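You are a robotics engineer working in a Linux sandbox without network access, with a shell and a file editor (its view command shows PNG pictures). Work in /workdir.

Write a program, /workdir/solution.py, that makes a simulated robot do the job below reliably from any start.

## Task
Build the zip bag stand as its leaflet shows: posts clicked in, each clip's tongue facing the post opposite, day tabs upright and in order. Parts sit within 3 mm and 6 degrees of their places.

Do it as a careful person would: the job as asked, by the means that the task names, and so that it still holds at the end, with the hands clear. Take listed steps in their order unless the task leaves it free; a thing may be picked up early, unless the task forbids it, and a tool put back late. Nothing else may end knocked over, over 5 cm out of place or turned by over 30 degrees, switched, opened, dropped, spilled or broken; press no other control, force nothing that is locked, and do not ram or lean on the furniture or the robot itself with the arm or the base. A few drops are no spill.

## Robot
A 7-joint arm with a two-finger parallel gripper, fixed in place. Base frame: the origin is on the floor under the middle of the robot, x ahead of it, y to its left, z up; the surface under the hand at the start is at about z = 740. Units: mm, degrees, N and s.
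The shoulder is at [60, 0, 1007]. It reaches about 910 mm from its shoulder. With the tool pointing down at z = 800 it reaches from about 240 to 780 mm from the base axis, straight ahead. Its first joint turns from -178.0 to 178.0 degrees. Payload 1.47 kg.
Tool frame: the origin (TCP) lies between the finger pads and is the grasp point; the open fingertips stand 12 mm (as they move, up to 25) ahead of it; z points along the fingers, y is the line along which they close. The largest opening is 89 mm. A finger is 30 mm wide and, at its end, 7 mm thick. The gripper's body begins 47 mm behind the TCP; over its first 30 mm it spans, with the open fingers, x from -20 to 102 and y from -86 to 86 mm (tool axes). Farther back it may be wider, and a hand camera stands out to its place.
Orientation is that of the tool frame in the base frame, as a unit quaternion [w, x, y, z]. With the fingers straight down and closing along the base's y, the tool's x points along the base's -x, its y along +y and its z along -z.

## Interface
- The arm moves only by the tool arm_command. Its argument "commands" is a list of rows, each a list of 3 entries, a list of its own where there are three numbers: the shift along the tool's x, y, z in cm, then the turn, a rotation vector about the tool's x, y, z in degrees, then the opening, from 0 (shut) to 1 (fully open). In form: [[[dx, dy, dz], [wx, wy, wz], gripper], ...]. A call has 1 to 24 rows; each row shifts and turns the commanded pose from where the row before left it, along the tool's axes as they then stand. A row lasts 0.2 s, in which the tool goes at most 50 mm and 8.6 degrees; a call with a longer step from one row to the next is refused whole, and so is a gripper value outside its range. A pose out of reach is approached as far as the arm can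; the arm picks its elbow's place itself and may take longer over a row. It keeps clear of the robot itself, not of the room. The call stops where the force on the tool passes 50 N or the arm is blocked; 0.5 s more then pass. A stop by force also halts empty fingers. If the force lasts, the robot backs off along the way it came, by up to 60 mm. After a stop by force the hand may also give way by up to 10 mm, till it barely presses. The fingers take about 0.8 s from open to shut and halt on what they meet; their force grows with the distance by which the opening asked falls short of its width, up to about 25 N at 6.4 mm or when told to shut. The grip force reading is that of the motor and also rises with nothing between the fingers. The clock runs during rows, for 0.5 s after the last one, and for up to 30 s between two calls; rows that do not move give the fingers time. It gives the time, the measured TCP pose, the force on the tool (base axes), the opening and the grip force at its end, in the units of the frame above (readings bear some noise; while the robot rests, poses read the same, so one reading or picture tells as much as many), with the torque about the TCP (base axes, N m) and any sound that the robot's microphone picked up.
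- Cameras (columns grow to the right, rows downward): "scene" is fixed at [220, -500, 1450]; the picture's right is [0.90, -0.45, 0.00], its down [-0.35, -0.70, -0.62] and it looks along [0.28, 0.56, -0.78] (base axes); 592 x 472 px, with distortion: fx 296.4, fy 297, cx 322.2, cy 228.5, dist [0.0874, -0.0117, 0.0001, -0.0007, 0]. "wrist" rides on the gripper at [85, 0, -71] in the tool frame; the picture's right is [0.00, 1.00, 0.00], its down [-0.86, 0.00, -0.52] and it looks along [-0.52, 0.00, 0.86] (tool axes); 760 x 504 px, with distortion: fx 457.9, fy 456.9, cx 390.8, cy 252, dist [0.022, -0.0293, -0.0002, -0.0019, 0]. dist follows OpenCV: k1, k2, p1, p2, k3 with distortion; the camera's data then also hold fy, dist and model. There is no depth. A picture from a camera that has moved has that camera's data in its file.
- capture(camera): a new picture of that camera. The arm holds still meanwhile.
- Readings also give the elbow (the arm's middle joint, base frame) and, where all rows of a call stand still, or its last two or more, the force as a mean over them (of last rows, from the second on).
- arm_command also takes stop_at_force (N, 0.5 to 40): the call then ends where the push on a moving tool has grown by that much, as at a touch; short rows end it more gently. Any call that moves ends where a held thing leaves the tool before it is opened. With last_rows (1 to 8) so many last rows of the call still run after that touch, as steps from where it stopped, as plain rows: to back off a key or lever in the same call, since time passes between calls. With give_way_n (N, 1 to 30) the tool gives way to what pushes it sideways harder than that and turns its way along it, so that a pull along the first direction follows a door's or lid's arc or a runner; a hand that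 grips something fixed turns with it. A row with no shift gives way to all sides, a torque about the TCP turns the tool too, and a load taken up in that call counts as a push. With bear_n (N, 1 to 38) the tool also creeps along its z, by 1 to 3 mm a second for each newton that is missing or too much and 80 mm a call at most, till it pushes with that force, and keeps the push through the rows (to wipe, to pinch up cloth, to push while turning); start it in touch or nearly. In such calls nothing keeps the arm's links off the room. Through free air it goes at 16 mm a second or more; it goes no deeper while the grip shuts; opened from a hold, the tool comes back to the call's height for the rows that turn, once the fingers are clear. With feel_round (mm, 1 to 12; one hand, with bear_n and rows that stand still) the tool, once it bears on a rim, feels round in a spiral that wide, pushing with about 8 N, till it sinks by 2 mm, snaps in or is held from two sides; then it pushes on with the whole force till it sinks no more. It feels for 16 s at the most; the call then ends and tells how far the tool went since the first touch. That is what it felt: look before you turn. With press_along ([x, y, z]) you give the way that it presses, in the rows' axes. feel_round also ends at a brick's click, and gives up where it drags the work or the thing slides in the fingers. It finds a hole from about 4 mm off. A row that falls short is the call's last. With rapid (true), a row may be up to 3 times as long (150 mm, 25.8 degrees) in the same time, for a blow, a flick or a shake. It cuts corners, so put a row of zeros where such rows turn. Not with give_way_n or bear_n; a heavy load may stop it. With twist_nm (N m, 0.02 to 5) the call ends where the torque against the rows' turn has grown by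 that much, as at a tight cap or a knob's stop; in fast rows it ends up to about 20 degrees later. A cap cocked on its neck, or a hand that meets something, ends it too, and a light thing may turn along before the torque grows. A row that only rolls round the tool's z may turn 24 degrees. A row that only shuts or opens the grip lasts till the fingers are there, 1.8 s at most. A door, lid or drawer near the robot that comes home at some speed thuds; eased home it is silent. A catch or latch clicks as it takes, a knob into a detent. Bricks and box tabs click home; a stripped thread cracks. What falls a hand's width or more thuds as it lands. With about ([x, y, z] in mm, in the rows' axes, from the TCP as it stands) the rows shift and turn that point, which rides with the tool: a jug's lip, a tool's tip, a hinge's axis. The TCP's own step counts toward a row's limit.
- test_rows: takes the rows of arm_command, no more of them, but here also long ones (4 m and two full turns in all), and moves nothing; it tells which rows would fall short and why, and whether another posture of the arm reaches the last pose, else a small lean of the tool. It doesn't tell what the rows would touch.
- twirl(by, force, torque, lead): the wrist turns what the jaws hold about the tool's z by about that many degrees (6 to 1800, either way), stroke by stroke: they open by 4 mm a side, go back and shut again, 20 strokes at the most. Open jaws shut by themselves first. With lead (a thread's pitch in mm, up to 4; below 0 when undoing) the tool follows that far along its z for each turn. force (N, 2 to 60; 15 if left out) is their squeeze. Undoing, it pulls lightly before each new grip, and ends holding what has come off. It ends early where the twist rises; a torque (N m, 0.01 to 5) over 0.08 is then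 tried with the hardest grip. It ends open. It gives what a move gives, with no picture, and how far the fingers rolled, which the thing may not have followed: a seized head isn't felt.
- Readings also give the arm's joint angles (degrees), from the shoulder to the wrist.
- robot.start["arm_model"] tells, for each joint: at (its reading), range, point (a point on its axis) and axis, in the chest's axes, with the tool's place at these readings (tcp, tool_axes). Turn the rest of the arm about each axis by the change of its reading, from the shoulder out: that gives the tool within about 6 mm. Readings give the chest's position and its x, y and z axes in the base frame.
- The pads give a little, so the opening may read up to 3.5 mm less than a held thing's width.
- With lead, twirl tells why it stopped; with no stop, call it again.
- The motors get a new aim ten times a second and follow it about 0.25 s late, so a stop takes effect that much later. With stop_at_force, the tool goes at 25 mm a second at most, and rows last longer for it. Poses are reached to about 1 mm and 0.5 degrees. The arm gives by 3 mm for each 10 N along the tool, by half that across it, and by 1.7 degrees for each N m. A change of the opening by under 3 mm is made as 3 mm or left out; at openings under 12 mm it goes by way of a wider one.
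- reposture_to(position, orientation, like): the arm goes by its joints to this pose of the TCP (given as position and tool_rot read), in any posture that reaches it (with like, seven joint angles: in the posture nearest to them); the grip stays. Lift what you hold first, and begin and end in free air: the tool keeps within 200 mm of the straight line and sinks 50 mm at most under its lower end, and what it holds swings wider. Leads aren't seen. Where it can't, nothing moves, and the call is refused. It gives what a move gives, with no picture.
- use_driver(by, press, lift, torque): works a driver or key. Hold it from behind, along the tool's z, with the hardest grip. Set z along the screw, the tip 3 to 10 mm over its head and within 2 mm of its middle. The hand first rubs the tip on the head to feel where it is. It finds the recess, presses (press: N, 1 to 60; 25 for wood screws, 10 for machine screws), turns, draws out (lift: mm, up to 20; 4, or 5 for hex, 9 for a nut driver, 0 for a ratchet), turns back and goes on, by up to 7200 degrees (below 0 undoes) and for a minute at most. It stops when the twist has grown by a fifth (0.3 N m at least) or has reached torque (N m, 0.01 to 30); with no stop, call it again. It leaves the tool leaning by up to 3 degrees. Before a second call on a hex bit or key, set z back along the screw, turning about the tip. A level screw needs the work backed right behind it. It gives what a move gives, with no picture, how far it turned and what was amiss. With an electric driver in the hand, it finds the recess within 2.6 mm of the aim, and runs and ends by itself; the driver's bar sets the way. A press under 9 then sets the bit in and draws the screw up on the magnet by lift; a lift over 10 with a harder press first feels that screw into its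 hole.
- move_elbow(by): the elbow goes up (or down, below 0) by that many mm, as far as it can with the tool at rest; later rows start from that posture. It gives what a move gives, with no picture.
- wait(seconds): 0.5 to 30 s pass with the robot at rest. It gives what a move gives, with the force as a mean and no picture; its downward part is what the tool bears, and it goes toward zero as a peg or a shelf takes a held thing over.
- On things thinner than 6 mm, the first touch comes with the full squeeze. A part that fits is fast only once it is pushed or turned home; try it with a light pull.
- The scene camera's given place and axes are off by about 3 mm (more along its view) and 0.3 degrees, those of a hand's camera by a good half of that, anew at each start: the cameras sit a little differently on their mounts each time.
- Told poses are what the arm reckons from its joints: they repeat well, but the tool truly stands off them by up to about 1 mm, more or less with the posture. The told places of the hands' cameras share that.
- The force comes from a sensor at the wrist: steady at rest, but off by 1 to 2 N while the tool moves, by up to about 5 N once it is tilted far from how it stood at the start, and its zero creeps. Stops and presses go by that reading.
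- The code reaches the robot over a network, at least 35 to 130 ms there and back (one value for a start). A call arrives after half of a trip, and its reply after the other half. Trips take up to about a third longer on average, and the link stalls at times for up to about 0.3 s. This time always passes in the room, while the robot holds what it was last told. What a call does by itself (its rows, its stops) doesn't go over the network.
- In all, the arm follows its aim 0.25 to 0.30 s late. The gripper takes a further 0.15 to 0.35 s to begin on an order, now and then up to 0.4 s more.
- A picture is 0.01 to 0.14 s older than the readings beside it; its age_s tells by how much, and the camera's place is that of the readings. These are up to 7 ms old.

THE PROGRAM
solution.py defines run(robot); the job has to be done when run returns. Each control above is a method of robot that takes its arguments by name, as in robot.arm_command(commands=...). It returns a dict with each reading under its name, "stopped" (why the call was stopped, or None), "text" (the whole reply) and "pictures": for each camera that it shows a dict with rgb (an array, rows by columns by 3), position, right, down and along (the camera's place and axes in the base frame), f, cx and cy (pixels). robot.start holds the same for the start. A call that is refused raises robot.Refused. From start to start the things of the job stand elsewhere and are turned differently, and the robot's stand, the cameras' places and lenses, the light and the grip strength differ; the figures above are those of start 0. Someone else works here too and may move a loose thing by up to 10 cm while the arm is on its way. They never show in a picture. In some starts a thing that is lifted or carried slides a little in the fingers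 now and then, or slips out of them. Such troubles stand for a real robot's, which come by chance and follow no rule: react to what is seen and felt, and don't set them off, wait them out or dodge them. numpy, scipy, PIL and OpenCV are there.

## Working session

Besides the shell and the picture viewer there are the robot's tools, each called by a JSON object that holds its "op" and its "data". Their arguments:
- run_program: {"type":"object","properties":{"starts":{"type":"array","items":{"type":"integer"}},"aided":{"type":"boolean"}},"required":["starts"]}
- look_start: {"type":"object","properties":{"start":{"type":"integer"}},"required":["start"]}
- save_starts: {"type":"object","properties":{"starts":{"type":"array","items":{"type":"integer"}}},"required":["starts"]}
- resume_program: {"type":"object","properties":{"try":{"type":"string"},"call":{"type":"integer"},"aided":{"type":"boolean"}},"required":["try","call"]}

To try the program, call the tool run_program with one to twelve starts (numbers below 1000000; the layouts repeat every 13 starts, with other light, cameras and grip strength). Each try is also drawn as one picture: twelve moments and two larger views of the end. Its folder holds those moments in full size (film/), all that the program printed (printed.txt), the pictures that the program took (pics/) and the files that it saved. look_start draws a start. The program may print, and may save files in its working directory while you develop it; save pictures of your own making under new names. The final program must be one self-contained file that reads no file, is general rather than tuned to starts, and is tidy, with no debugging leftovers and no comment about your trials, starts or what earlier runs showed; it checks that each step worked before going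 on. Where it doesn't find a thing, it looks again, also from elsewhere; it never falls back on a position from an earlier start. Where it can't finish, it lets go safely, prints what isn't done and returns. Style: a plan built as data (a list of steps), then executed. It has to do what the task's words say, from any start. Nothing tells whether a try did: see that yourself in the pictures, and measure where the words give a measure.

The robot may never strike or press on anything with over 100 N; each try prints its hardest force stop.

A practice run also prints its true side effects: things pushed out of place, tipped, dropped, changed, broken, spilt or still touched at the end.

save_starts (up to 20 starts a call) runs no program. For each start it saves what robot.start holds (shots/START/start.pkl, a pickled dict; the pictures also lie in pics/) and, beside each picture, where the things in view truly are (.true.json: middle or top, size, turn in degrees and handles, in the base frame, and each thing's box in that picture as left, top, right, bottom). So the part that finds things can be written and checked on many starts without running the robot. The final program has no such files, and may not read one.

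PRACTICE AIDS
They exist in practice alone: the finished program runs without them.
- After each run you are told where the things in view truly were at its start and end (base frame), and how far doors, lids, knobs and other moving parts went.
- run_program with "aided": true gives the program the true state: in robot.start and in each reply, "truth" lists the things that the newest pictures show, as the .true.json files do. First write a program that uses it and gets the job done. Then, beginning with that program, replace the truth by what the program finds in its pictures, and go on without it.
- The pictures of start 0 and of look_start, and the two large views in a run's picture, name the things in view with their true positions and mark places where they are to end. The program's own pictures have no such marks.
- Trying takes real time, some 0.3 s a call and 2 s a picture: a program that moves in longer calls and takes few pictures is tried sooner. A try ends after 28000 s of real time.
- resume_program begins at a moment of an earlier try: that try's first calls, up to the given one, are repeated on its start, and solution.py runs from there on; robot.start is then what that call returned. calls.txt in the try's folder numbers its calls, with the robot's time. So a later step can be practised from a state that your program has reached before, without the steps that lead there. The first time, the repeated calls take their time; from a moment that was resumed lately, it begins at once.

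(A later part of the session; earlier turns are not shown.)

View /workdir/tmp/a.png

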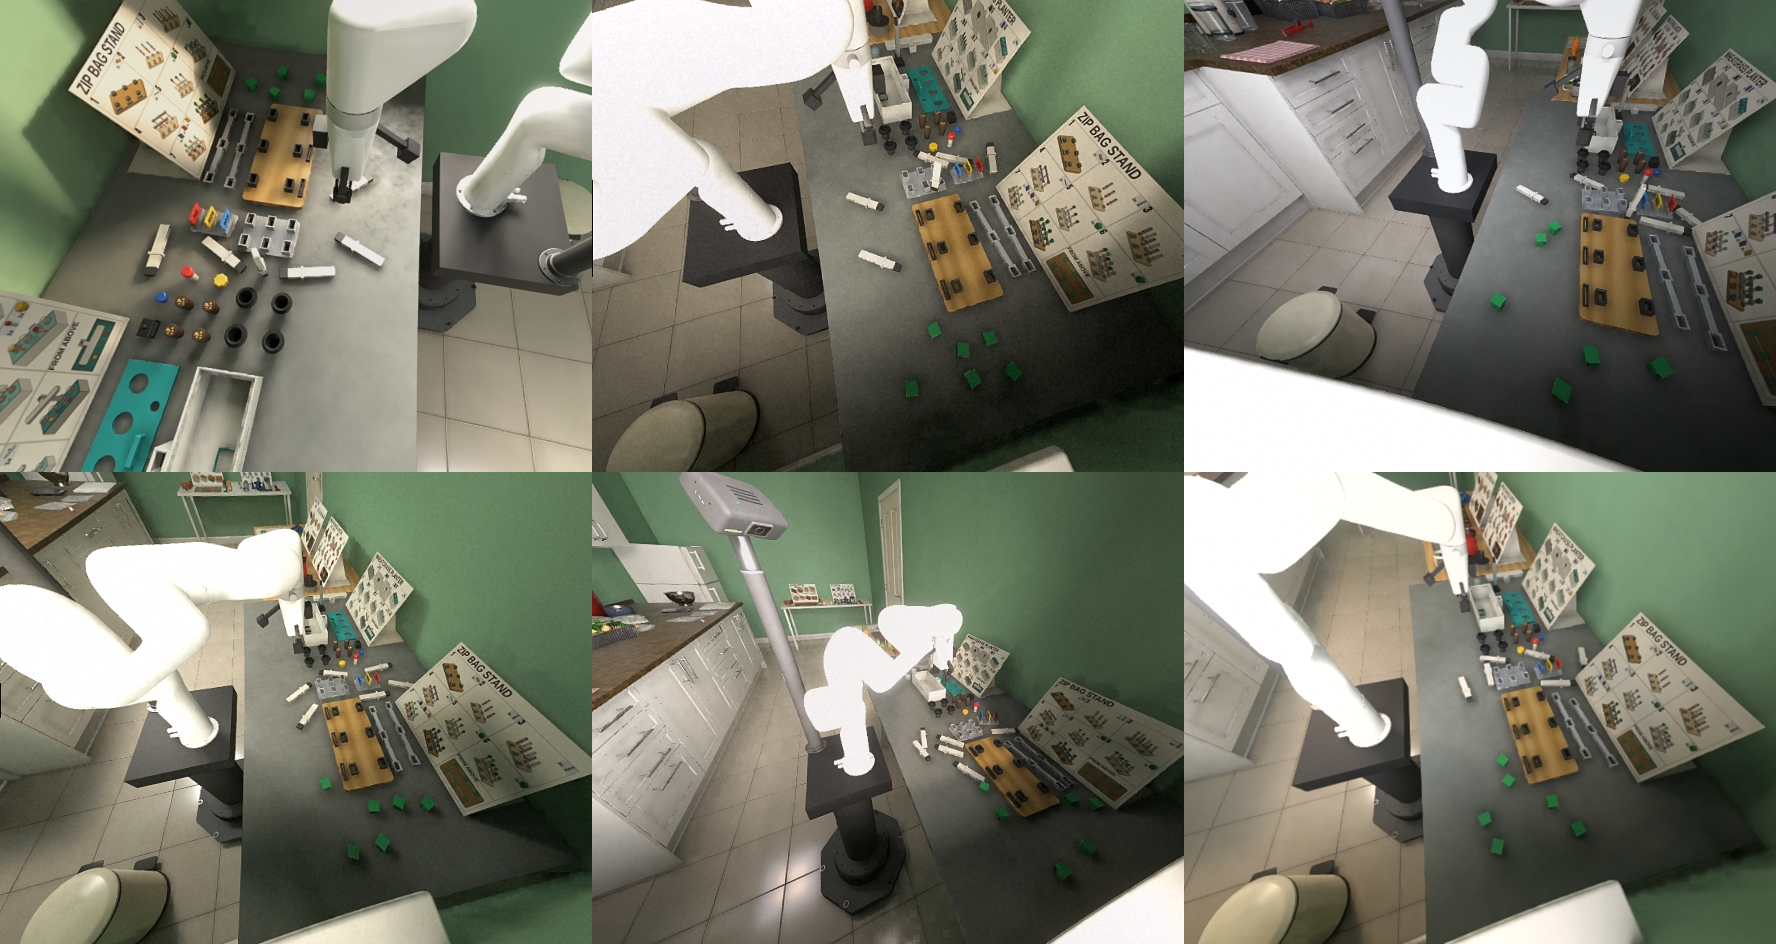

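View /workdir/tmp/b.png

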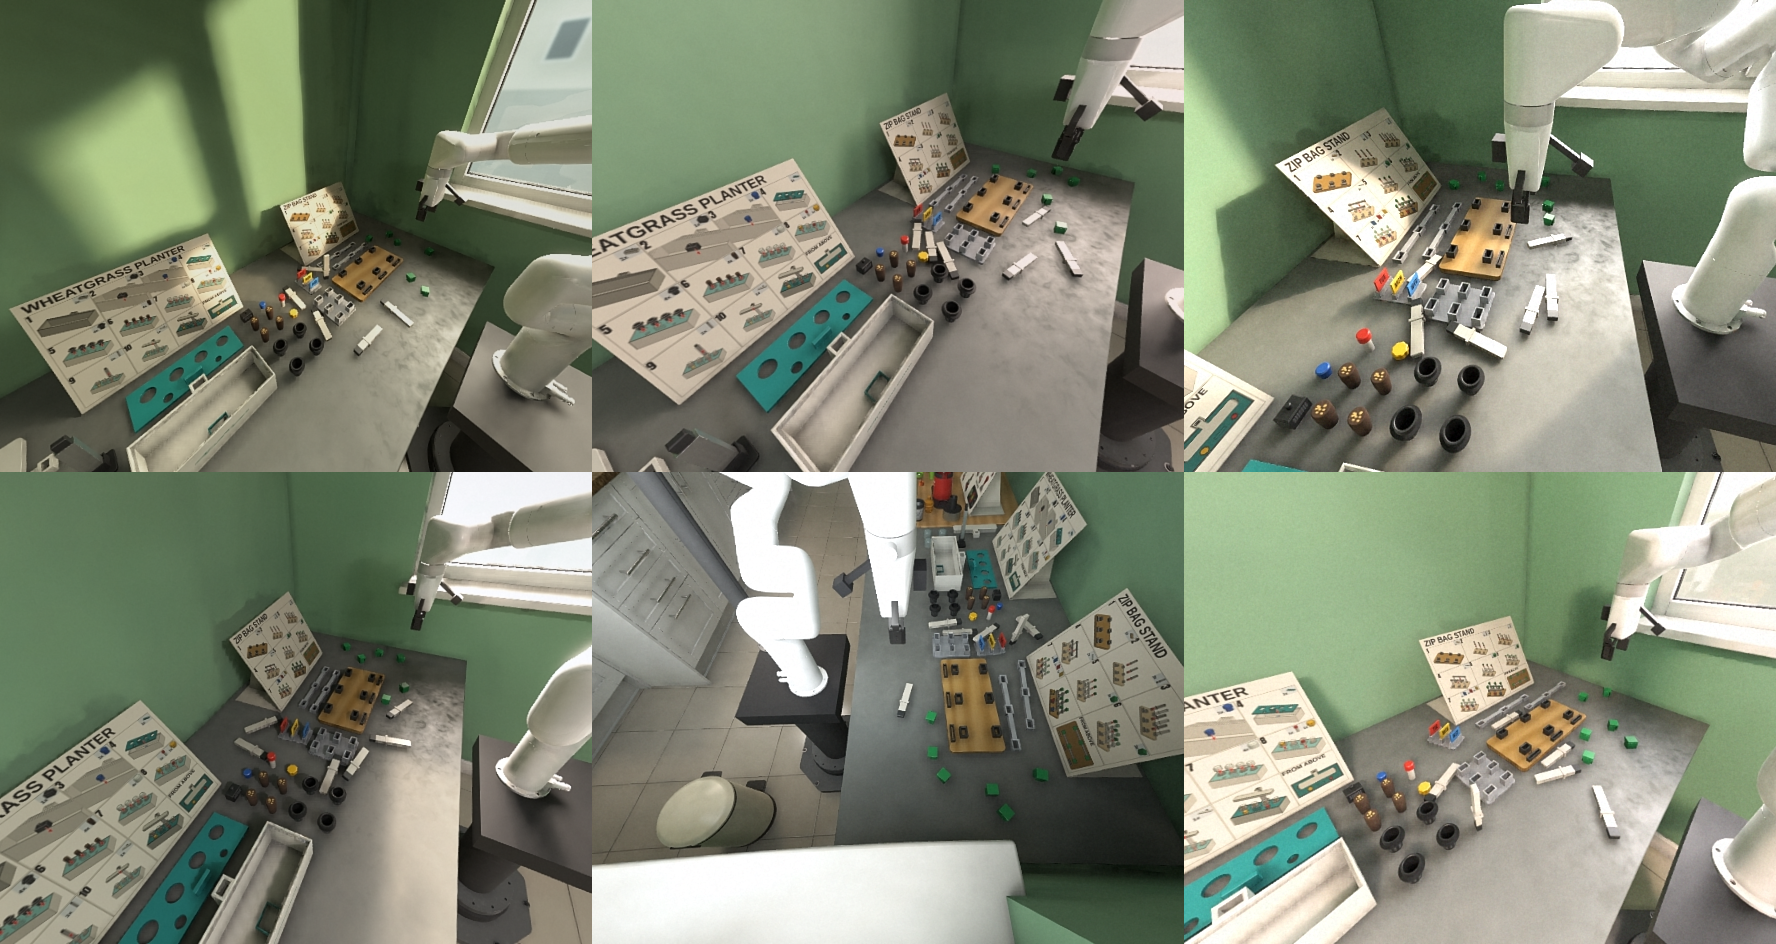

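View /workdir/tmp/c.png

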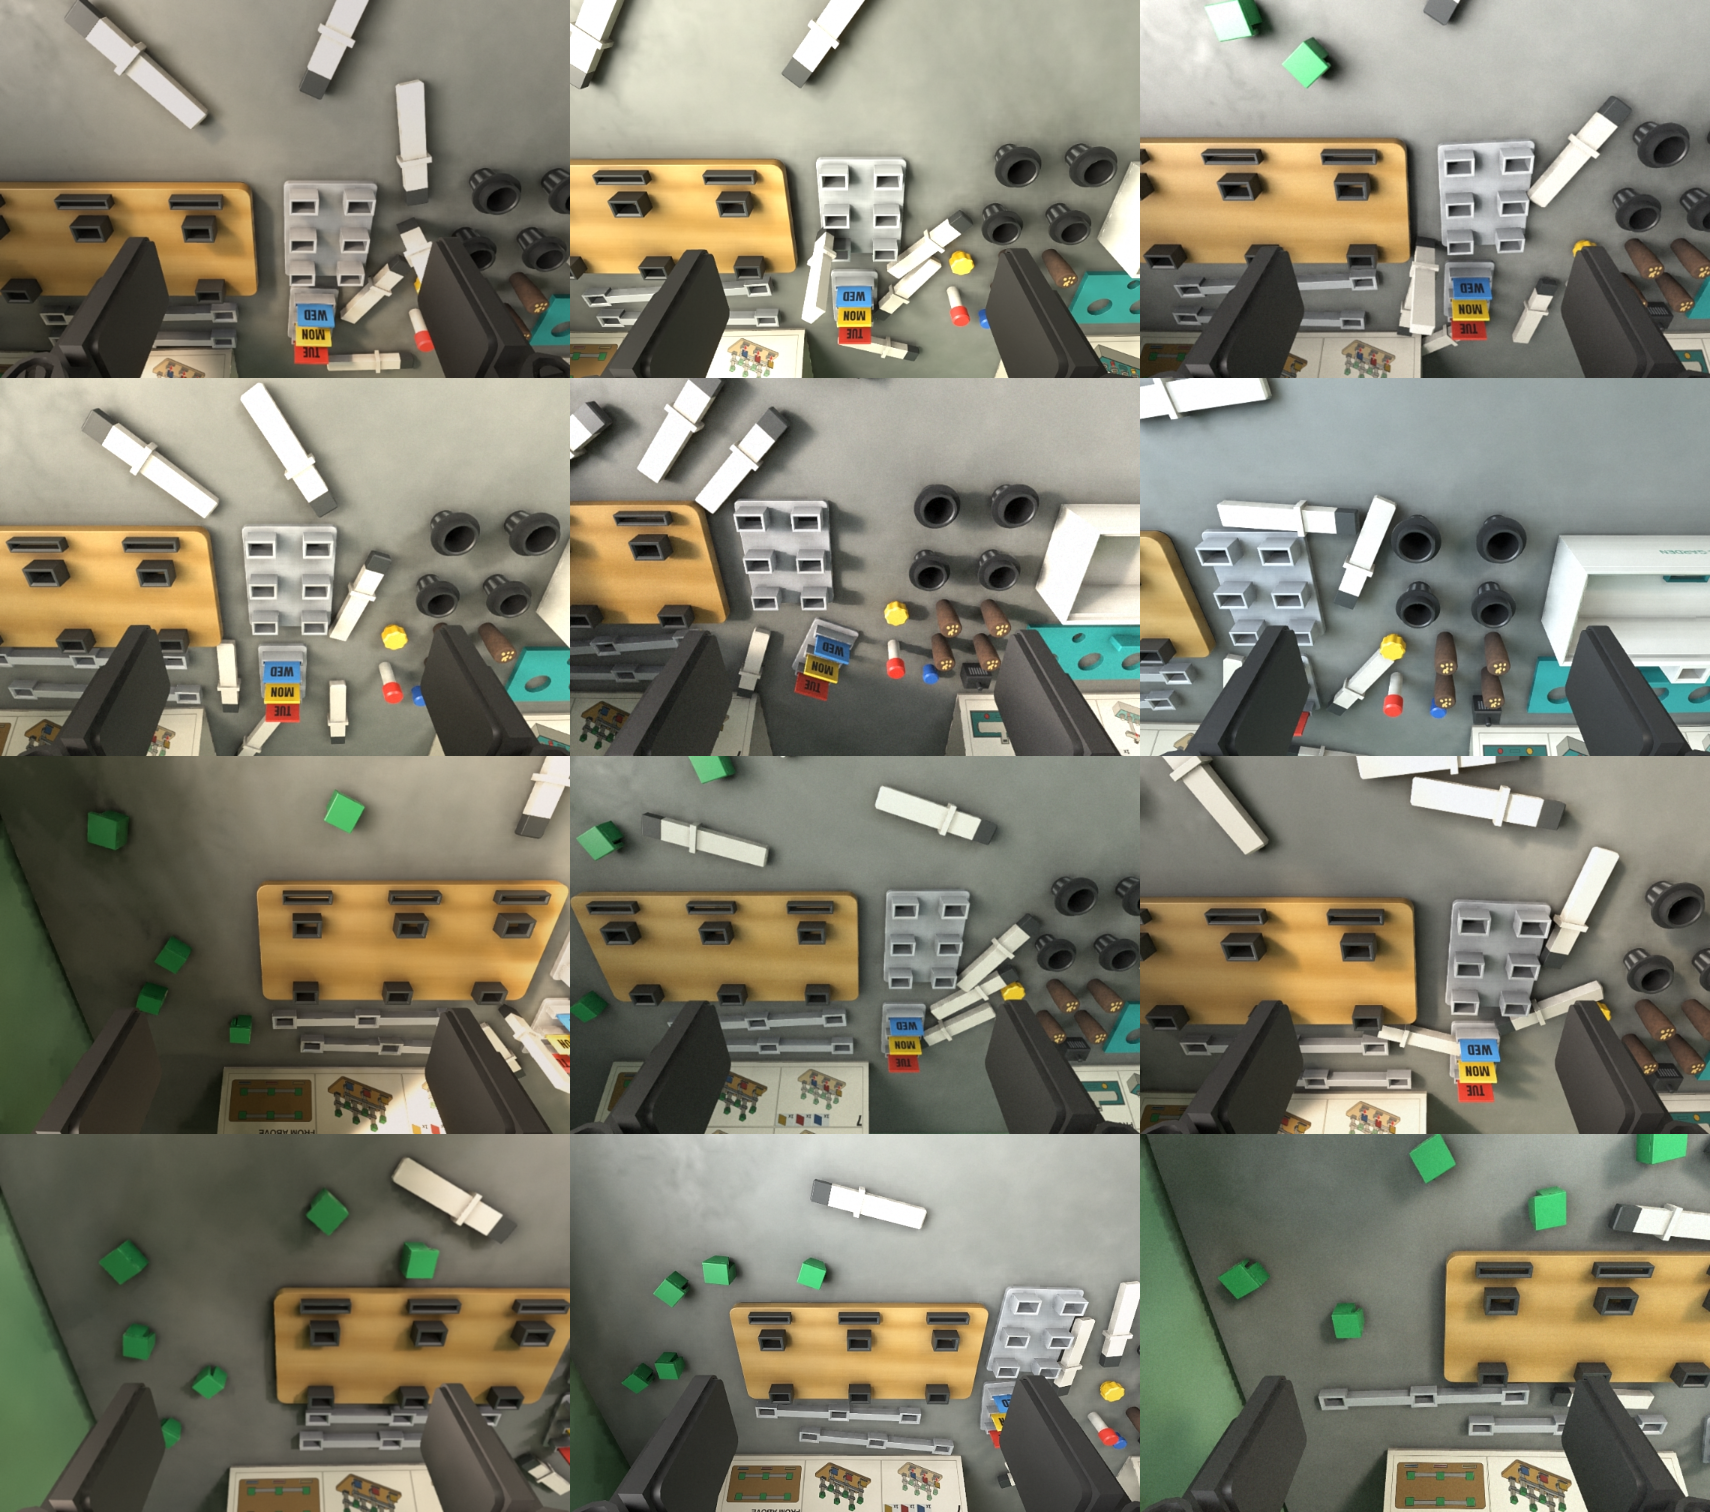

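```bash
cd /workdir; python3 - <<'E'
import json,pickle,numpy as np
for i in range(13):
    d=pickle.load(open(f'shots/{i}/start.pkl','rb'))
    print('==',i,d['position'],d['tool_rot'],d['joint angles'],d['chest position'],d['chest axes'][0], 'scene',d['pictures']['scene']['position'],d['pictures']['scene']['f'],'wf',d['pictures']['wrist']['f'])
    T={}
    for c in ('scene','wrist'):
        for t in json.load(open(f'shots/{i}/pics/000_{c}.true.json'))['things']:
            T[(t['name'],tuple(t['centre']))]=t
    by={}
    for (n,c),t in T.items():
        by.setdefault(n.split()[-1],[]).append(f"({n[0] if 'tab' in n else ''}{c[0]:.0f},{c[1]:.0f},{c[2]:.0f} y{t['yaw']:.0f} t{t['tilt']})")
    for n,l in by.items(): print('  ',n,len(l),' '.join(l))
E
```

```text
== 0 [458.3, 64.0, 1019.7] [0.0, 0.001, 1.0, -0.001] [91.9, -43.7, -62.1, 120.5, -37.9, 85.0, -137.9] [-0.1, -0.0, 1007.0] [1.0, 0.0004, 0.0] scene [ 220. -500. 1450.] 296.4 wf 457.9
   rail 2 (718,-132,747 y-91 t0) (769,-171,747 y-89 t0)
   clip 6 (567,-364,753 y-13 t0) (754,-400,753 y47 t0) (596,-498,753 y-105 t0) (640,-375,753 y146 t0) (512,-417,753 y-169 t0) (420,-298,753 y96 t0)
   tab 3 (y735,95,769 y-90 t0) (r773,95,769 y-90 t0) (b697,95,769 y-90 t0)
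   post 5 (699,188,749 y-174 t93) (471,62,749 y-150 t92) (545,62,813 y87 t0) (387,174,749 y180 t92) (438,-158,749 y30 t92)
== 1 [412.6, 165.1, 987.0] [0.0, 0.0, 1.0, 0.0] [72.9, -22.6, -42.3, 129.8, -16.2, 68.1, -141.0] [0.1, 0.1, 1007.0] [1.0, 0.0004, 0.0] scene [ 400.  500. 1450.] 312.4 wf 457.9
   rail 2 (721,-43,747 y-89 t0) (775,-50,747 y-90 t0)
   clip 5 (749,-286,753 y-45 t0) (663,-352,753 y-98 t0) (565,-270,753 y-177 t0) (672,-261,753 y-24 t0) (542,-343,753 y155 t0)
   tab 3 (y725,192,769 y-92 t0) (r763,190,769 y-92 t0) (b687,193,769 y-92 t0)
   post 6 (470,284,749 y-77 t92) (674,271,749 y62 t92) (829,283,749 y7 t92) (396,33,749 y132 t92) (357,205,749 y-114 t92) (570,297,805 y-59 t0)
== 2 [429.0, 4.8, 1016.6] [0.0, -0.001, 1.0, -0.001] [78.9, -49.7, -56.1, 126.6, -39.4, 87.5, -143.1] [-0.1, 0.0, 1007.0] [1.0, 0.0004, 0.0] scene [ 400. -500. 1450.] 257.7 wf 457.9
   rail 2 (720,-252,747 y-85 t0) (775,-250,747 y-90 t0)
   clip 6 (517,-569,753 y101 t0) (517,-510,753 y69 t0) (609,-581,753 y-68 t0) (589,-503,753 y-90 t0) (465,-449,753 y99 t0) (378,-547,753 y83 t0)
   tab 3 (y735,-5,769 y-90 t0) (r773,-5,769 y-90 t0) (b697,-5,769 y-90 t0)
   post 5 (636,89,749 y49 t92) (376,-20,749 y-130 t92) (842,32,749 y-17 t92) (376,-230,749 y-129 t92) (713,65,749 y-126 t93)
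== 3 [460.5, -51.9, 1002.9] [0.001, -0.002, 1.0, 0.0] [-95.1, -51.4, 64.0, 122.0, 44.7, 87.6, 134.4] [-0.0, -0.2, 1006.9] [1.0, 0.0004, 0.0] scene [ 400. -650. 1290.] 235.1 wf 457.9
   rail 2 (719,-257,747 y-87 t0) (787,-281,747 y-92 t0)
   clip 6 (534,-490,753 y-80 t0) (327,-423,753 y160 t0) (403,-216,753 y99 t0) (661,-479,753 y34 t0) (438,-161,753 y130 t0) (481,-560,753 y-18 t0)
   tab 3 (y735,-5,769 y-90 t0) (r773,-5,769 y-90 t0) (b697,-5,769 y-90 t0)
   post 5 (651,-62,805 y-101 t0) (776,89,749 y81 t92) (347,-18,749 y-121 t92) (530,95,750 y57 t86) (753,-78,749 y-104 t92)
== 4 [449.5, 109.8, 1003.5] [0.0, 0.0, 1.0, 0.0] [95.6, -40.1, -63.1, 122.9, -35.6, 80.2, -133.9] [-0.1, 0.0, 1007.0] [1.0, 0.0004, 0.0] scene [ 400. -500. 1450.] 217.9 wf 457.9
   rail 2 (703,-163,747 y-91 t0) (771,-155,747 y-92 t0)
   clip 6 (492,-463,753 y156 t0) (572,-459,753 y-143 t0) (655,-381,753 y-129 t0) (461,-287,753 y-81 t0) (582,-376,753 y77 t0) (734,-398,753 y-156 t0)
   tab 3 (y735,95,769 y-90 t0) (r773,95,769 y-90 t0) (b697,95,769 y-90 t0)
   post 5 (817,176,749 y-86 t92) (439,108,749 y-56 t92) (740,21,749 y-92 t92) (883,50,749 y-119 t92) (605,185,749 y72 t92)
== 5 [467.5, 93.6, 1030.0] [0.0, -0.001, 1.0, 0.0] [92.5, -34.5, -63.1, 117.2, -30.8, 81.5, -140.9] [-0.1, -0.0, 1006.9] [1.0, 0.0004, 0.0] scene [  50. -650. 1450.] 213.5 wf 457.9
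   rail 2 (721,-257,747 y-84 t0) (775,-250,747 y-90 t0)
   clip 6 (712,-423,753 y174 t0) (621,-538,753 y108 t0) (466,-289,753 y-143 t0) (771,-460,753 y-96 t0) (460,-385,753 y167 t0) (505,-555,753 y-178 t0)
   tab 3 (y735,38,769 y-114 t0) (r770,23,769 y-114 t0) (b700,54,769 y-114 t0)
   post 5 (457,-205,749 y30 t92) (367,33,749 y-19 t92) (473,-30,749 y44 t92) (438,-81,749 y47 t92) (757,-64,749 y-110 t92)
== 6 [452.0, 284.2, 983.8] [0.0, 0.0, 1.0, 0.0] [26.1, 2.2, 10.0, 111.6, -0.5, 66.2, -143.7] [0.1, -0.3, 1006.9] [1.0, 0.0, 0.0] scene [ 400. -500. 1450.] 232.6 wf 457.9
   rail 2 (715,-157,747 y-89 t0) (774,-199,747 y-86 t0)
   clip 6 (372,-373,753 y8 t0) (600,-454,753 y8 t0) (458,-231,753 y-55 t0) (391,-439,753 y64 t0) (561,-380,753 y81 t0) (459,-295,753 y-50 t0)
   tab 3 (y735,95,769 y-90 t0) (r773,95,769 y-90 t0) (b697,95,769 y-90 t0)
   post 5 (899,120,749 y162 t92) (729,187,749 y-129 t92) (497,146,749 y-3 t92) (539,212,749 y-115 t92) (392,86,749 y-173 t92)
== 7 [462.5, -178.3, 1040.2] [-0.001, -0.002, 1.0, 0.0] [-55.9, -8.8, 29.7, 113.1, 4.5, 74.6, 152.2] [0.1, -0.1, 1006.8] [1.0, 0.0004, 0.0] scene [ 220.  650. 1459.] 226.2 wf 457.9
   rail 2 (715,-77,747 y-89 t0) (770,-38,747 y-92 t0)
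   clip 6 (366,-98,753 y116 t0) (439,-132,753 y65 t0) (606,-326,753 y52 t0) (456,-364,753 y-18 t0) (674,-367,753 y68 t0) (730,-254,753 y-5 t0)
   tab 3 (y735,195,769 y-90 t0) (r773,195,769 y-90 t0) (b697,195,769 y-90 t0)
   post 5 (412,226,749 y-3 t92) (400,67,749 y-99 t92) (719,285,749 y-95 t92) (565,292,749 y-110 t92) (703,117,805 y63 t0)
== 8 [439.3, 25.9, 1060.0] [0.0, -0.001, 1.0, 0.0] [81.2, -43.5, -54.2, 118.6, -34.0, 90.3, -144.3] [-0.0, -0.2, 1007.1] [1.0, 0.0004, 0.0] scene [ 400.  650. 1290.] 254.3 wf 457.9
   rail 2 (721,-131,747 y-87 t0) (773,-122,747 y-90 t0)
   clip 6 (376,-119,753 y16 t0) (450,-254,753 y116 t0) (400,-434,753 y55 t0) (550,-411,753 y166 t0) (470,-489,753 y-142 t0) (686,-368,753 y29 t0)
   tab 3 (y742,87,769 y-90 t0) (r780,87,769 y-90 t0) (b704,87,769 y-90 t0)
   post 5 (732,162,749 y-149 t93) (667,182,749 y39 t92) (600,202,750 y51 t86) (451,-143,749 y163 t92) (329,-1,749 y31 t92)
== 9 [460.6, 38.9, 992.0] [-0.002, -0.002, 1.0, -0.002] [88.9, -45.1, -64.6, 124.0, -40.3, 82.1, -140.5] [0.0, -0.2, 1006.9] [1.0, 0.0004, 0.0] scene [ 400.  500. 1290.] 294.5 wf 457.9
   rail 2 (720,-150,747 y-90 t0) (788,-123,747 y-90 t0)
   clip 6 (426,-319,753 y-23 t0) (417,-244,753 y165 t0) (609,-418,753 y96 t0) (692,-473,753 y113 t0) (774,-389,753 y164 t0) (451,-482,753 y-85 t0)
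   tab 3 (y735,95,769 y-90 t0) (r773,95,769 y-90 t0) (b697,95,769 y-90 t0)
   post 5 (387,44,749 y7 t92) (424,86,749 y-9 t92) (407,-151,749 y118 t92) (654,177,751 y-155 t93) (527,183,750 y-105 t93)
== 10 [436.1, -299.2, 1017.4] [0.0, 0.004, 1.0, 0.0] [-34.9, 0.5, -3.7, 108.0, 0.1, 71.5, 141.8] [0.1, -0.0, 1007.0] [1.0, 0.0004, 0.0] scene [ 400.  650. 1450.] 284.1 wf 457.9
   rail 2 (707,-150,747 y-90 t0) (756,-158,747 y-89 t0)
   clip 6 (477,-172,753 y179 t0) (731,-474,753 y-133 t0) (638,-404,753 y-48 t0) (579,-479,753 y166 t0) (480,-471,753 y32 t0) (429,-268,753 y49 t0)
   tab 3 (y718,99,769 y-85 t0) (r756,102,769 y-85 t0) (b680,95,769 y-85 t0)
   post 5 (553,201,751 y-180 t94) (422,15,749 y-79 t92) (836,101,749 y140 t92) (496,142,753 y-13 t93) (816,208,749 y79 t92)
== 11 [380.2, -91.6, 1079.1] [-0.001, 0.002, 1.0, 0.0] [-90.8, -51.6, 45.9, 122.2, 34.5, 97.7, 127.2] [0.0, -0.0, 1007.1] [1.0, 0.0004, 0.0] scene [ 400. -500. 1450.] 247.5 wf 457.9
   rail 2 (713,-134,747 y-93 t0) (780,-71,747 y-98 t0)
   clip 6 (612,-373,753 y178 t0) (466,-157,753 y-111 t0) (489,-334,753 y133 t0) (462,-270,753 y-96 t0) (636,-426,753 y127 t0) (749,-337,753 y-16 t0)
   tab 3 (y701,129,769 y-84 t0) (r738,133,769 y-84 t0) (b663,125,769 y-84 t0)
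   post 5 (599,205,752 y-92 t93) (547,257,749 y-84 t92) (789,150,805 y-148 t0) (386,-87,749 y165 t92) (865,220,749 y-157 t92)
== 12 [480.5, -233.1, 1003.8] [0.0, 0.0, 1.0, 0.0] [-27.9, 0.9, -1.1, 109.9, 0.0, 69.3, 151.0] [-0.0, 0.0, 1007.0] [1.0, 0.0004, 0.0] scene [ 220.  500. 1290.] 252.7 wf 457.9
   rail 2 (706,-244,747 y92 t0) (758,-52,747 y-90 t0)
   clip 6 (588,-324,753 y-178 t0) (355,-191,753 y48 t0) (414,-44,753 y-166 t0) (538,-422,753 y-62 t0) (469,-130,753 y11 t0) (428,-233,753 y-59 t0)
   tab 3 (y785,187,769 y-71 t0) (r821,199,769 y-71 t0) (b749,174,769 y-71 t0)
   post 5 (494,303,805 y159 t0) (707,-17,749 y175 t92) (645,291,749 y22 t92) (308,74,749 y43 t92) (445,62,749 y150 t92)
```

```bash
cd /workdir; mkdir -p dev; cat > dev/base.py <<'E'
import numpy as np, cv2, pickle, os, time
from scipy.spatial.transform import Rotation as Rot
def quat2R(q):
    return Rot.from_quat([q[1],q[2],q[3],q[0]]).as_matrix()
def R2quat(R):
    x,y,z,w=Rot.from_matrix(R).as_quat(); return [w,x,y,z]
def rot(axis,deg):
    a=np.array(axis,float); return Rot.from_rotvec(a/np.linalg.norm(a)*np.radians(deg)).as_matrix()
DOWN=np.array([[-1,0,0],[0,1,0],[0,0,-1.]])
def down(yaw=0,pitch=0):
    return rot([0,0,1],yaw)@rot([0,1,0],-pitch)@DOWN
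CAM=np.array([85,0,-71.])
class Arm:
    def __init__(s,robot):
        s.r=robot; s.last=robot.start; s.g=1.0; s.n=0
    @property
    def p(s): return np.array(s.last['position'],float)
    @property
    def R(s): return quat2R(s.last['tool_rot'])
    def rows(s,p0,R0,p,R,g,step=45,turn=8):
        rv=Rot.from_matrix(R0.T@R).as_rotvec()
        n=max(1,int(np.ceil(max(np.linalg.norm(p-p0)/step,np.degrees(np.linalg.norm(rv))/turn))))
        out=[];Rc=R0
        for i in range(n):
            out.append([(Rc.T@(p-p0)/n/10).tolist(),(np.degrees(rv)/n).tolist(),g])
            Rc=Rc@Rot.from_rotvec(rv/n).as_matrix()
        return out
    def go(s,p,R=None,g=None,step=45,turn=8,**kw):
        p=np.array(p,float); R=s.R if R is None else R
        if g is not None: s.g=g
        rows=s.rows(s.p,s.R,p,R,s.g,step,turn)
        for i in range(0,len(rows),24):
            s.last=s.r.arm_command(commands=rows[i:i+24],**kw)
            if s.last['stopped']: break
        print('go',p.round(1),'->',s.p,'angerr %.2f'%np.degrees(Rot.from_matrix(s.R.T@R).magnitude()),s.last['stopped'],'F',s.last['wrist_force'],'w',s.last['width'],'q',s.last['joint angles'],'t',s.last['time_s'])
        return s.last
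    def grip(s,g):
        s.g=g; s.last=s.r.arm_command(commands=[[[0,0,0],[0,0,0],g]])
        print('grip',g,s.last['width'],s.last['gripper_force'],s.last['wrist_force'],s.last['stopped'])
    def snap(s,name,cam='wrist'):
        o=s.r.capture(camera=cam)
        pickle.dump(o,open(name+'.pkl','wb'))
        return o
    def camat(s,c,R,**kw):
        return s.go(np.array(c,float)-R@CAM,R,**kw)
E
cat > dev/e1.py <<'E'
def run(robot):
    print(os.getcwd(), [m for m in dir(robot) if not m.startswith('_')])
    a=Arm(robot)
    t=time.time()
    o=a.go([480,-150,1020])
    print(o['text'], o.keys(), o['pictures'].keys(), time.time()-t)
    o=a.snap('p0'); print(o['text'],o.keys(), time.time()-t)
    a.camat([560,-170,1080],down(0,25)); a.snap('leaf0')
    a.camat([660,-80,1060],down(0,25)); a.snap('leaf1')
    a.camat([660,-250,1060],down(0,25)); a.snap('leaf2')
    a.camat([660,-250,940],down(0,25)); a.snap('leaf3')
    a.camat([660,-80,940],down(0,25)); a.snap('leaf4')
    a.camat([500,-130,1050],down(0,-15)); a.snap('base0')
    a.camat([480,-130,930],down(0,0)); a.snap('base1')
    a.camat([480,-360,930],down(0,0)); a.snap('clip0')
    a.camat([480,-400,880],down(0,0)); a.snap('clip1')
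    a.snap('scene0','scene')
    o=robot.test_rows(commands=[[[-40,0,0],[0,0,0],1]]); print(o)
E
cat dev/base.py dev/e1.py > solution.py
```

```text
(no output)
```

{"op": "run_program", "data": {"starts": [0], "aided": true}}

```text
start 0: the program ran to its end; ended at 18 s after 22 calls; force stops 0; side effects: none; picture: runs/002_start0/film.png
truly, at the start (base frame, mm): grey rail middle [718.0, -132.0, 747.0], turned -91.0 degrees; grey rail middle [769.0, -171.0, 747.0], turned -89.0 degrees; green bag clip middle [567.0, -364.0, 753.0], turned -13.0 degrees; green bag clip middle [754.0, -400.0, 753.0], turned 47.0 degrees; green bag clip middle [596.0, -498.0, 753.0], turned -105.0 degrees; green bag clip middle [640.0, -375.0, 753.0], turned 146.0 degrees; green bag clip middle [512.0, -417.0, 753.0], turned -169.0 degrees; green bag clip middle [420.0, -298.0, 753.0], turned 96.0 degrees; yellow day tab middle [735.0, 95.0, 769.0], turned -90.0 degrees; red day tab middle [773.0, 95.0, 769.0], turned -90.0 degrees; blue day tab middle [697.0, 95.0, 769.0], turned -90.0 degrees; white post middle [699.0, 188.0, 749.0], turned -174.0 degrees; white post middle [471.0, 62.0, 749.0], turned -150.0 degrees; white post middle [545.0, 62.0, 813.0], turned 87.0 degrees; white post middle [387.0, 174.0, 749.0], turned 180.0 degrees; white post middle [438.0, -158.0, 749.0], turned 30.0 degrees
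truly, at the end (base frame, mm): grey rail middle [718.0, -132.0, 747.0], turned -91.0 degrees; grey rail middle [769.0, -171.0, 747.0], turned -89.0 degrees; green bag clip middle [567.0, -364.0, 753.0], turned -13.0 degrees; green bag clip middle [754.0, -400.0, 753.0], turned 47.0 degrees; green bag clip middle [596.0, -498.0, 753.0], turned -105.0 degrees; green bag clip middle [640.0, -375.0, 753.0], turned 146.0 degrees; green bag clip middle [512.0, -417.0, 753.0], turned -169.0 degrees; green bag clip middle [420.0, -298.0, 753.0], turned 96.0 degrees; yellow day tab middle [735.0, 95.0, 769.0], turned -90.0 degrees; red day tab middle [773.0, 95.0, 769.0], turned -90.0 degrees; blue day tab middle [697.0, 95.0, 769.0], turned -90.0 degrees; white post middle [699.0, 188.0, 749.0], turned -174.0 degrees; white post middle [471.0, 62.0, 749.0], turned -150.0 degrees; white post middle [545.0, 62.0, 813.0], turned 87.0 degrees; white post middle [387.0, 174.0, 749.0], turned 180.0 degrees; white post middle [438.0, -158.0, 749.0], turned 30.0 degrees
the last pose from here)', 'would fall short': 'row 1 (row 1: joint 7 at its end (1 is at the shoulder); short by 395.0 mm and 0.0 degrees; no clear posture reaches the last pose from here)', 'truth': [{'name': 'grey rail', 'centre': [718.0, -132.0, 747.0], 'size': [264.0, 24.0, 14.0], 'yaw': -91.0, 'tilt': 0, 'foot_top_z': [740.0, 754.0]}, {'name': 'grey rail', 'centre': [769.0, -171.0, 747.0], 'size': [264.0, 24.0, 14.0], 'yaw': -89.0, 'tilt': 0, 'foot_top_z': [740.0, 754.0]}, {'name': 'green bag clip', 'centre': [567.0, -364.0, 753.0], 'size': [29.0, 27.0, 27.0], 'yaw': -13.0, 'tilt': 0, 'foot_top_z': [740.0, 767.0]}, {'name': 'green bag clip', 'centre': [754.0, -400.0, 753.0], 'size': [29.0, 27.0, 27.0], 'yaw':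 47.0, 'tilt': 0, 'foot_top_z': [740.0, 767.0]}, {'name': 'green bag clip', 'centre': [596.0, -498.0, 753.0], 'size': [29.0, 27.0, 27.0], 'yaw': -105.0, 'tilt': 0, 'foot_top_z': [740.0, 767.0]}, {'name': 'green bag clip', 'centre': [640.0, -375.0, 753.0], 'size': [29.0, 27.0, 27.0], 'yaw': 146.0, 'tilt': 0, 'foot_top_z': [740.0, 767.0]}, {'name': 'green bag clip', 'centre': [512.0, -417.0, 753.0], 'size': [29.0, 27.0, 27.0], 'yaw': -169.0, 'tilt': 0, 'foot_top_z': [740.0, 767.0]}, {'name': 'green bag clip', 'centre': [420.0, -298.0, 753.0], 'size': [29.0, 27.0, 27.0], 'yaw': 96.0, 'tilt': 0, 'foot_top_z': [740.0, 767.0]}, {'name': 'yellow day tab', 'centre': [735.0, 95.0, 769.0], 'size': [45.0, 4.0, 46.0], 'yaw': -90.0, 'tilt': 0, 'foot_top_z': [746.0, 792.0]}, {'name': 'red day tab', 'centre': [773.0, 95.0, 769.0], 'size': [45.0, 4.0, 46.0], 'yaw': -90.0, 'tilt': 0, 'foot_top_z': [746.0, 792.0]}, {'name': 'blue day tab', 'centre': [697.0, 95.0, 769.0], 'size': [45.0, 4.0, 46.0], 'yaw': -90.0, 'tilt': 0, 'foot_top_z': [746.0, 792.0]}, {'name': 'white post', 'centre': [699.0, 188.0, 749.0], 'size': [30.0, 18.0, 130.0], 'yaw': -174.0, 'tilt': 93, 'foot_top_z': [737.0, 761.0]}, {'name': 'white post', 'centre': [471.0, 62.0, 749.0], 'size': [30.0, 18.0, 130.0], 'yaw': -150.0, 'tilt': 92, 'foot_top_z': [737.0, 760.0]}, {'name': 'white post', 'centre': [545.0, 62.0, 813.0], 'size': [30.0, 18.0, 130.0], 'yaw': 87.0, 'tilt': 0, 'foot_top_z': [748.0, 878.0]}, {'name': 'white post', 'centre': [387.0, 174.0, 749.0], 'size': [30.0, 18.0, 130.0], 'yaw': 180.0, 'tilt': 92, 'foot_top_z': [737.0, 760.0]}, {'name': 'white post', 'centre': [438.0, -158.0, 749.0], 'size': [30.0, 18.0, 130.0], 'yaw': 30.0, 'tilt': 92, 'foot_top_z': [737.0, 760.0]}], 'pictures': {}}
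```

```bash
cd /workdir; ls -R runs/002_start0 | head -60; cut -c1-700 runs/002_start0/printed.txt; cat runs/002_start0/calls.txt | cut -c1-200 | head
```

```text
runs/002_start0:
base0.pkl
base1.pkl
calls.txt
clip0.pkl
clip1.pkl
film
film.png
leaf0.pkl
leaf1.pkl
leaf2.pkl
leaf3.pkl
leaf4.pkl
p0.pkl
pics
printed.txt
scene0.pkl
solution.py

runs/002_start0/film:
00_0s.png
01_0s.png
02_6s.png
03_6s.png
04_11s.png
05_11s.png
06_17s.png
07_17s.png
08_18s.png
09_18s.png
10_18s.png
11_18s.png

runs/002_start0/pics:
000_scene.json
000_scene.png
000_wrist.json
000_wrist.png
002_wrist.json
002_wrist.png
004_wrist.json
004_wrist.png
007_wrist.json
007_wrist.png
009_wrist.json
009_wrist.png
011_wrist.json
011_wrist.png
014_wrist.json
014_wrist.png
016_wrist.json
016_wrist.png
018_wrist.json
018_wrist.png
021_wrist.json
021_wrist.png
023_wrist.json
023_wrist.png
024_scene.json
024_scene.png
/workdir/runs/002_start0 ['Refused', 'start']
go [ 480. -150. 1020.] -> [ 480.1 -150.2 1020.1] angerr 0.26 None F [0.0, -0.1, 0.3] w 88.8 q [79.2, -52.3, -69.4, 110.9, -47.8, 92.4, -161.8] t 1.6
time_s: 1.6
position: [480.1, -150.2, 1020.1]
tool_rot: [-0.001, 0.001, 1.0, 0.001]
wrist_force: [0.0, -0.1, 0.3]
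moment: [0.0, 0.01, 0.0]
width: 88.8
gripper_force: 0.2
joint angles: [79.2, -52.3, -69.4, 110.9, -47.8, 92.4, -161.8]
elbow: [67.1, -225.9, 1200.9]
joints allow a turn about the tool's z of: [360.0, -20.0]
chest position: [-0.1, -0.0, 1007.0]
chest axes: [[1.0, -0.0001, 0.0], [0.0001, 1.0, 0.0], [0.0, 0.0, 1.0]] dict_keys(['stopped', 'text', 'time_s', 'position', 'tool_rot', 'wrist_force', 'moment', 'width', 'gripper_force', 'joint angles', 'elbow', "joints allow a turn about the tool's z of", 'chest position', 'chest axes', 'truth', 'pictures']) dict_keys([]) 0.39214444160461426
taken dict_keys(['stopped', 'text', 'taken', 'truth', 'pictures']) 1.0317530632019043
go [ 667.  -170.  1051.6] -> [ 666.5 -170.3 1051.6] angerr 0.23 None F [0.5, -0.5, 0.8] w 88.8 q [100.3, -56.0, -83.1, 92.6, -63.0, 70.4, -162.7] t 3.3
go [ 767.   -80.  1031.6] -> [ 767.6  -80.9 1032.1] angerr 0.24 None F [0.4, -0.2, 0.7] w 88.8 q [128.9, -58.1, -96.1, 71.8, -67.0, 71.0, -158.7] t 5.6
go [ 767.  -250.  1031.6] -> [ 766.1 -234.2 1031.6] angerr 0.18 None F [0.4, -0.7, 0.8] w 88.8 q [127.3, -76.4, -72.4, 55.6, -90.5, 86.9, -175.0] t 8.1
go [ 767.  -250.   911.6] -> [ 767.1 -249.   910.5] angerr 0.12 None F [0.6, -0.4, 0.7] w 88.8 q [120.6, -87.4, -77.5, 66.9, -95.7, 77.9, -172.5] t 9.6
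go [767.  -80.  911.6] -> [767.1 -80.6 913.3] angerr 0.26 None F [0.6, -0.4, 0.6] w 88.8 q [125.3, -85.4, -79.6, 82.4, -98.7, 79.0, -151.4] t 11.1
go [ 563.7 -130.   959.4] -> [ 564.  -130.7  958.9] angerr 0.26 None F [-0.1, 0.5, -0.3] w 88.8 q [118.0, -74.1, -75.3, 80.9, -69.0, 120.1, -154.4] t 13.5
go [ 565. -130.  859.] -> [ 564.6 -129.2  859.6] angerr 0.34 None F [0.0, 0.1, 0.0] w 88.8 q [102.2, -87.1, -77.6, 107.7, -83.4, 100.7, -149.4] t 14.8
go [ 565. -360.  859.] -> [ 564.3 -328.4  858.3] angerr 0.20 None F [-0.1, 0.2, 0.0] w 88.8 q [97.9, -88.7, -76.7, 86.4, -89.7, 103.5, -175.4] t 16.7
go [ 565. -400.  809.] -> [ 563.4 -332.3  855.4] angerr 0.63 None F [0.0, 0.1, -0.1] w 88.8 q [98.5, -92.0, -73.7, 86.3, -93.4, 106.2, -175.4] t 17.7
{'stopped': None, 'text': 'would fall short: row 1 (row 1: joint 7 at its end (1 is at the shoulder); short by 395.0 mm and 0.0 degrees; no clear posture reaches the last pose from here)', 'would fall short': 'row 1 (row 1: joint 7 at its end (1 is at the shoulder); short by 395.0 mm and 0.0 degrees; no clear posture reaches the last pose from here)', 'truth': [{'name': 'grey rail', 'centre': [718.0, -132.0, 747.0], 'size': [264.0, 24.0, 14.0], 'yaw': -91.0, 'tilt': 0, 'foot_top_z': [740.0, 754.0]}, {'name': 'grey rail', 'centre': [769.0, -171.0, 747.0], 'size': [264.0, 24.0, 14.0], 'yaw': -89.0, 'tilt': 0, 'foot_top_z': [740.0, 754.0]}, {'name': 'green bag clip', 'centre': [567.0, -364.0, 7
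1 1.6 s arm_command
2 1.7 s capture
3 3.3 s arm_command
4 3.4 s capture
5 5.6 s arm_command
6 5.7 s capture
7 8.1 s arm_command
8 8.2 s capture
9 9.6 s arm_command
10 9.6 s capture
```

```bash
cd /workdir; python3 - <<'E'
import cv2,numpy as np
L=lambda n:cv2.imread(f'runs/002_start0/pics/{n:03d}_wrist.png')
r=lambda i:cv2.rotate(i,cv2.ROTATE_180)
cv2.imwrite('tmp/a.png',cv2.resize(r(L(4)),None,fx=2,fy=2,interpolation=cv2.INTER_CUBIC))
cv2.imwrite('tmp/b.png',np.vstack([np.hstack([r(L(7)),r(L(9))]),np.hstack([r(L(14)),r(L(11))])]))
cv2.imwrite('tmp/c.png',np.vstack([np.hstack([r(L(16)),r(L(18))]),np.hstack([r(L(21)),r(L(2))])]))
E
```

```text
(no output)
```

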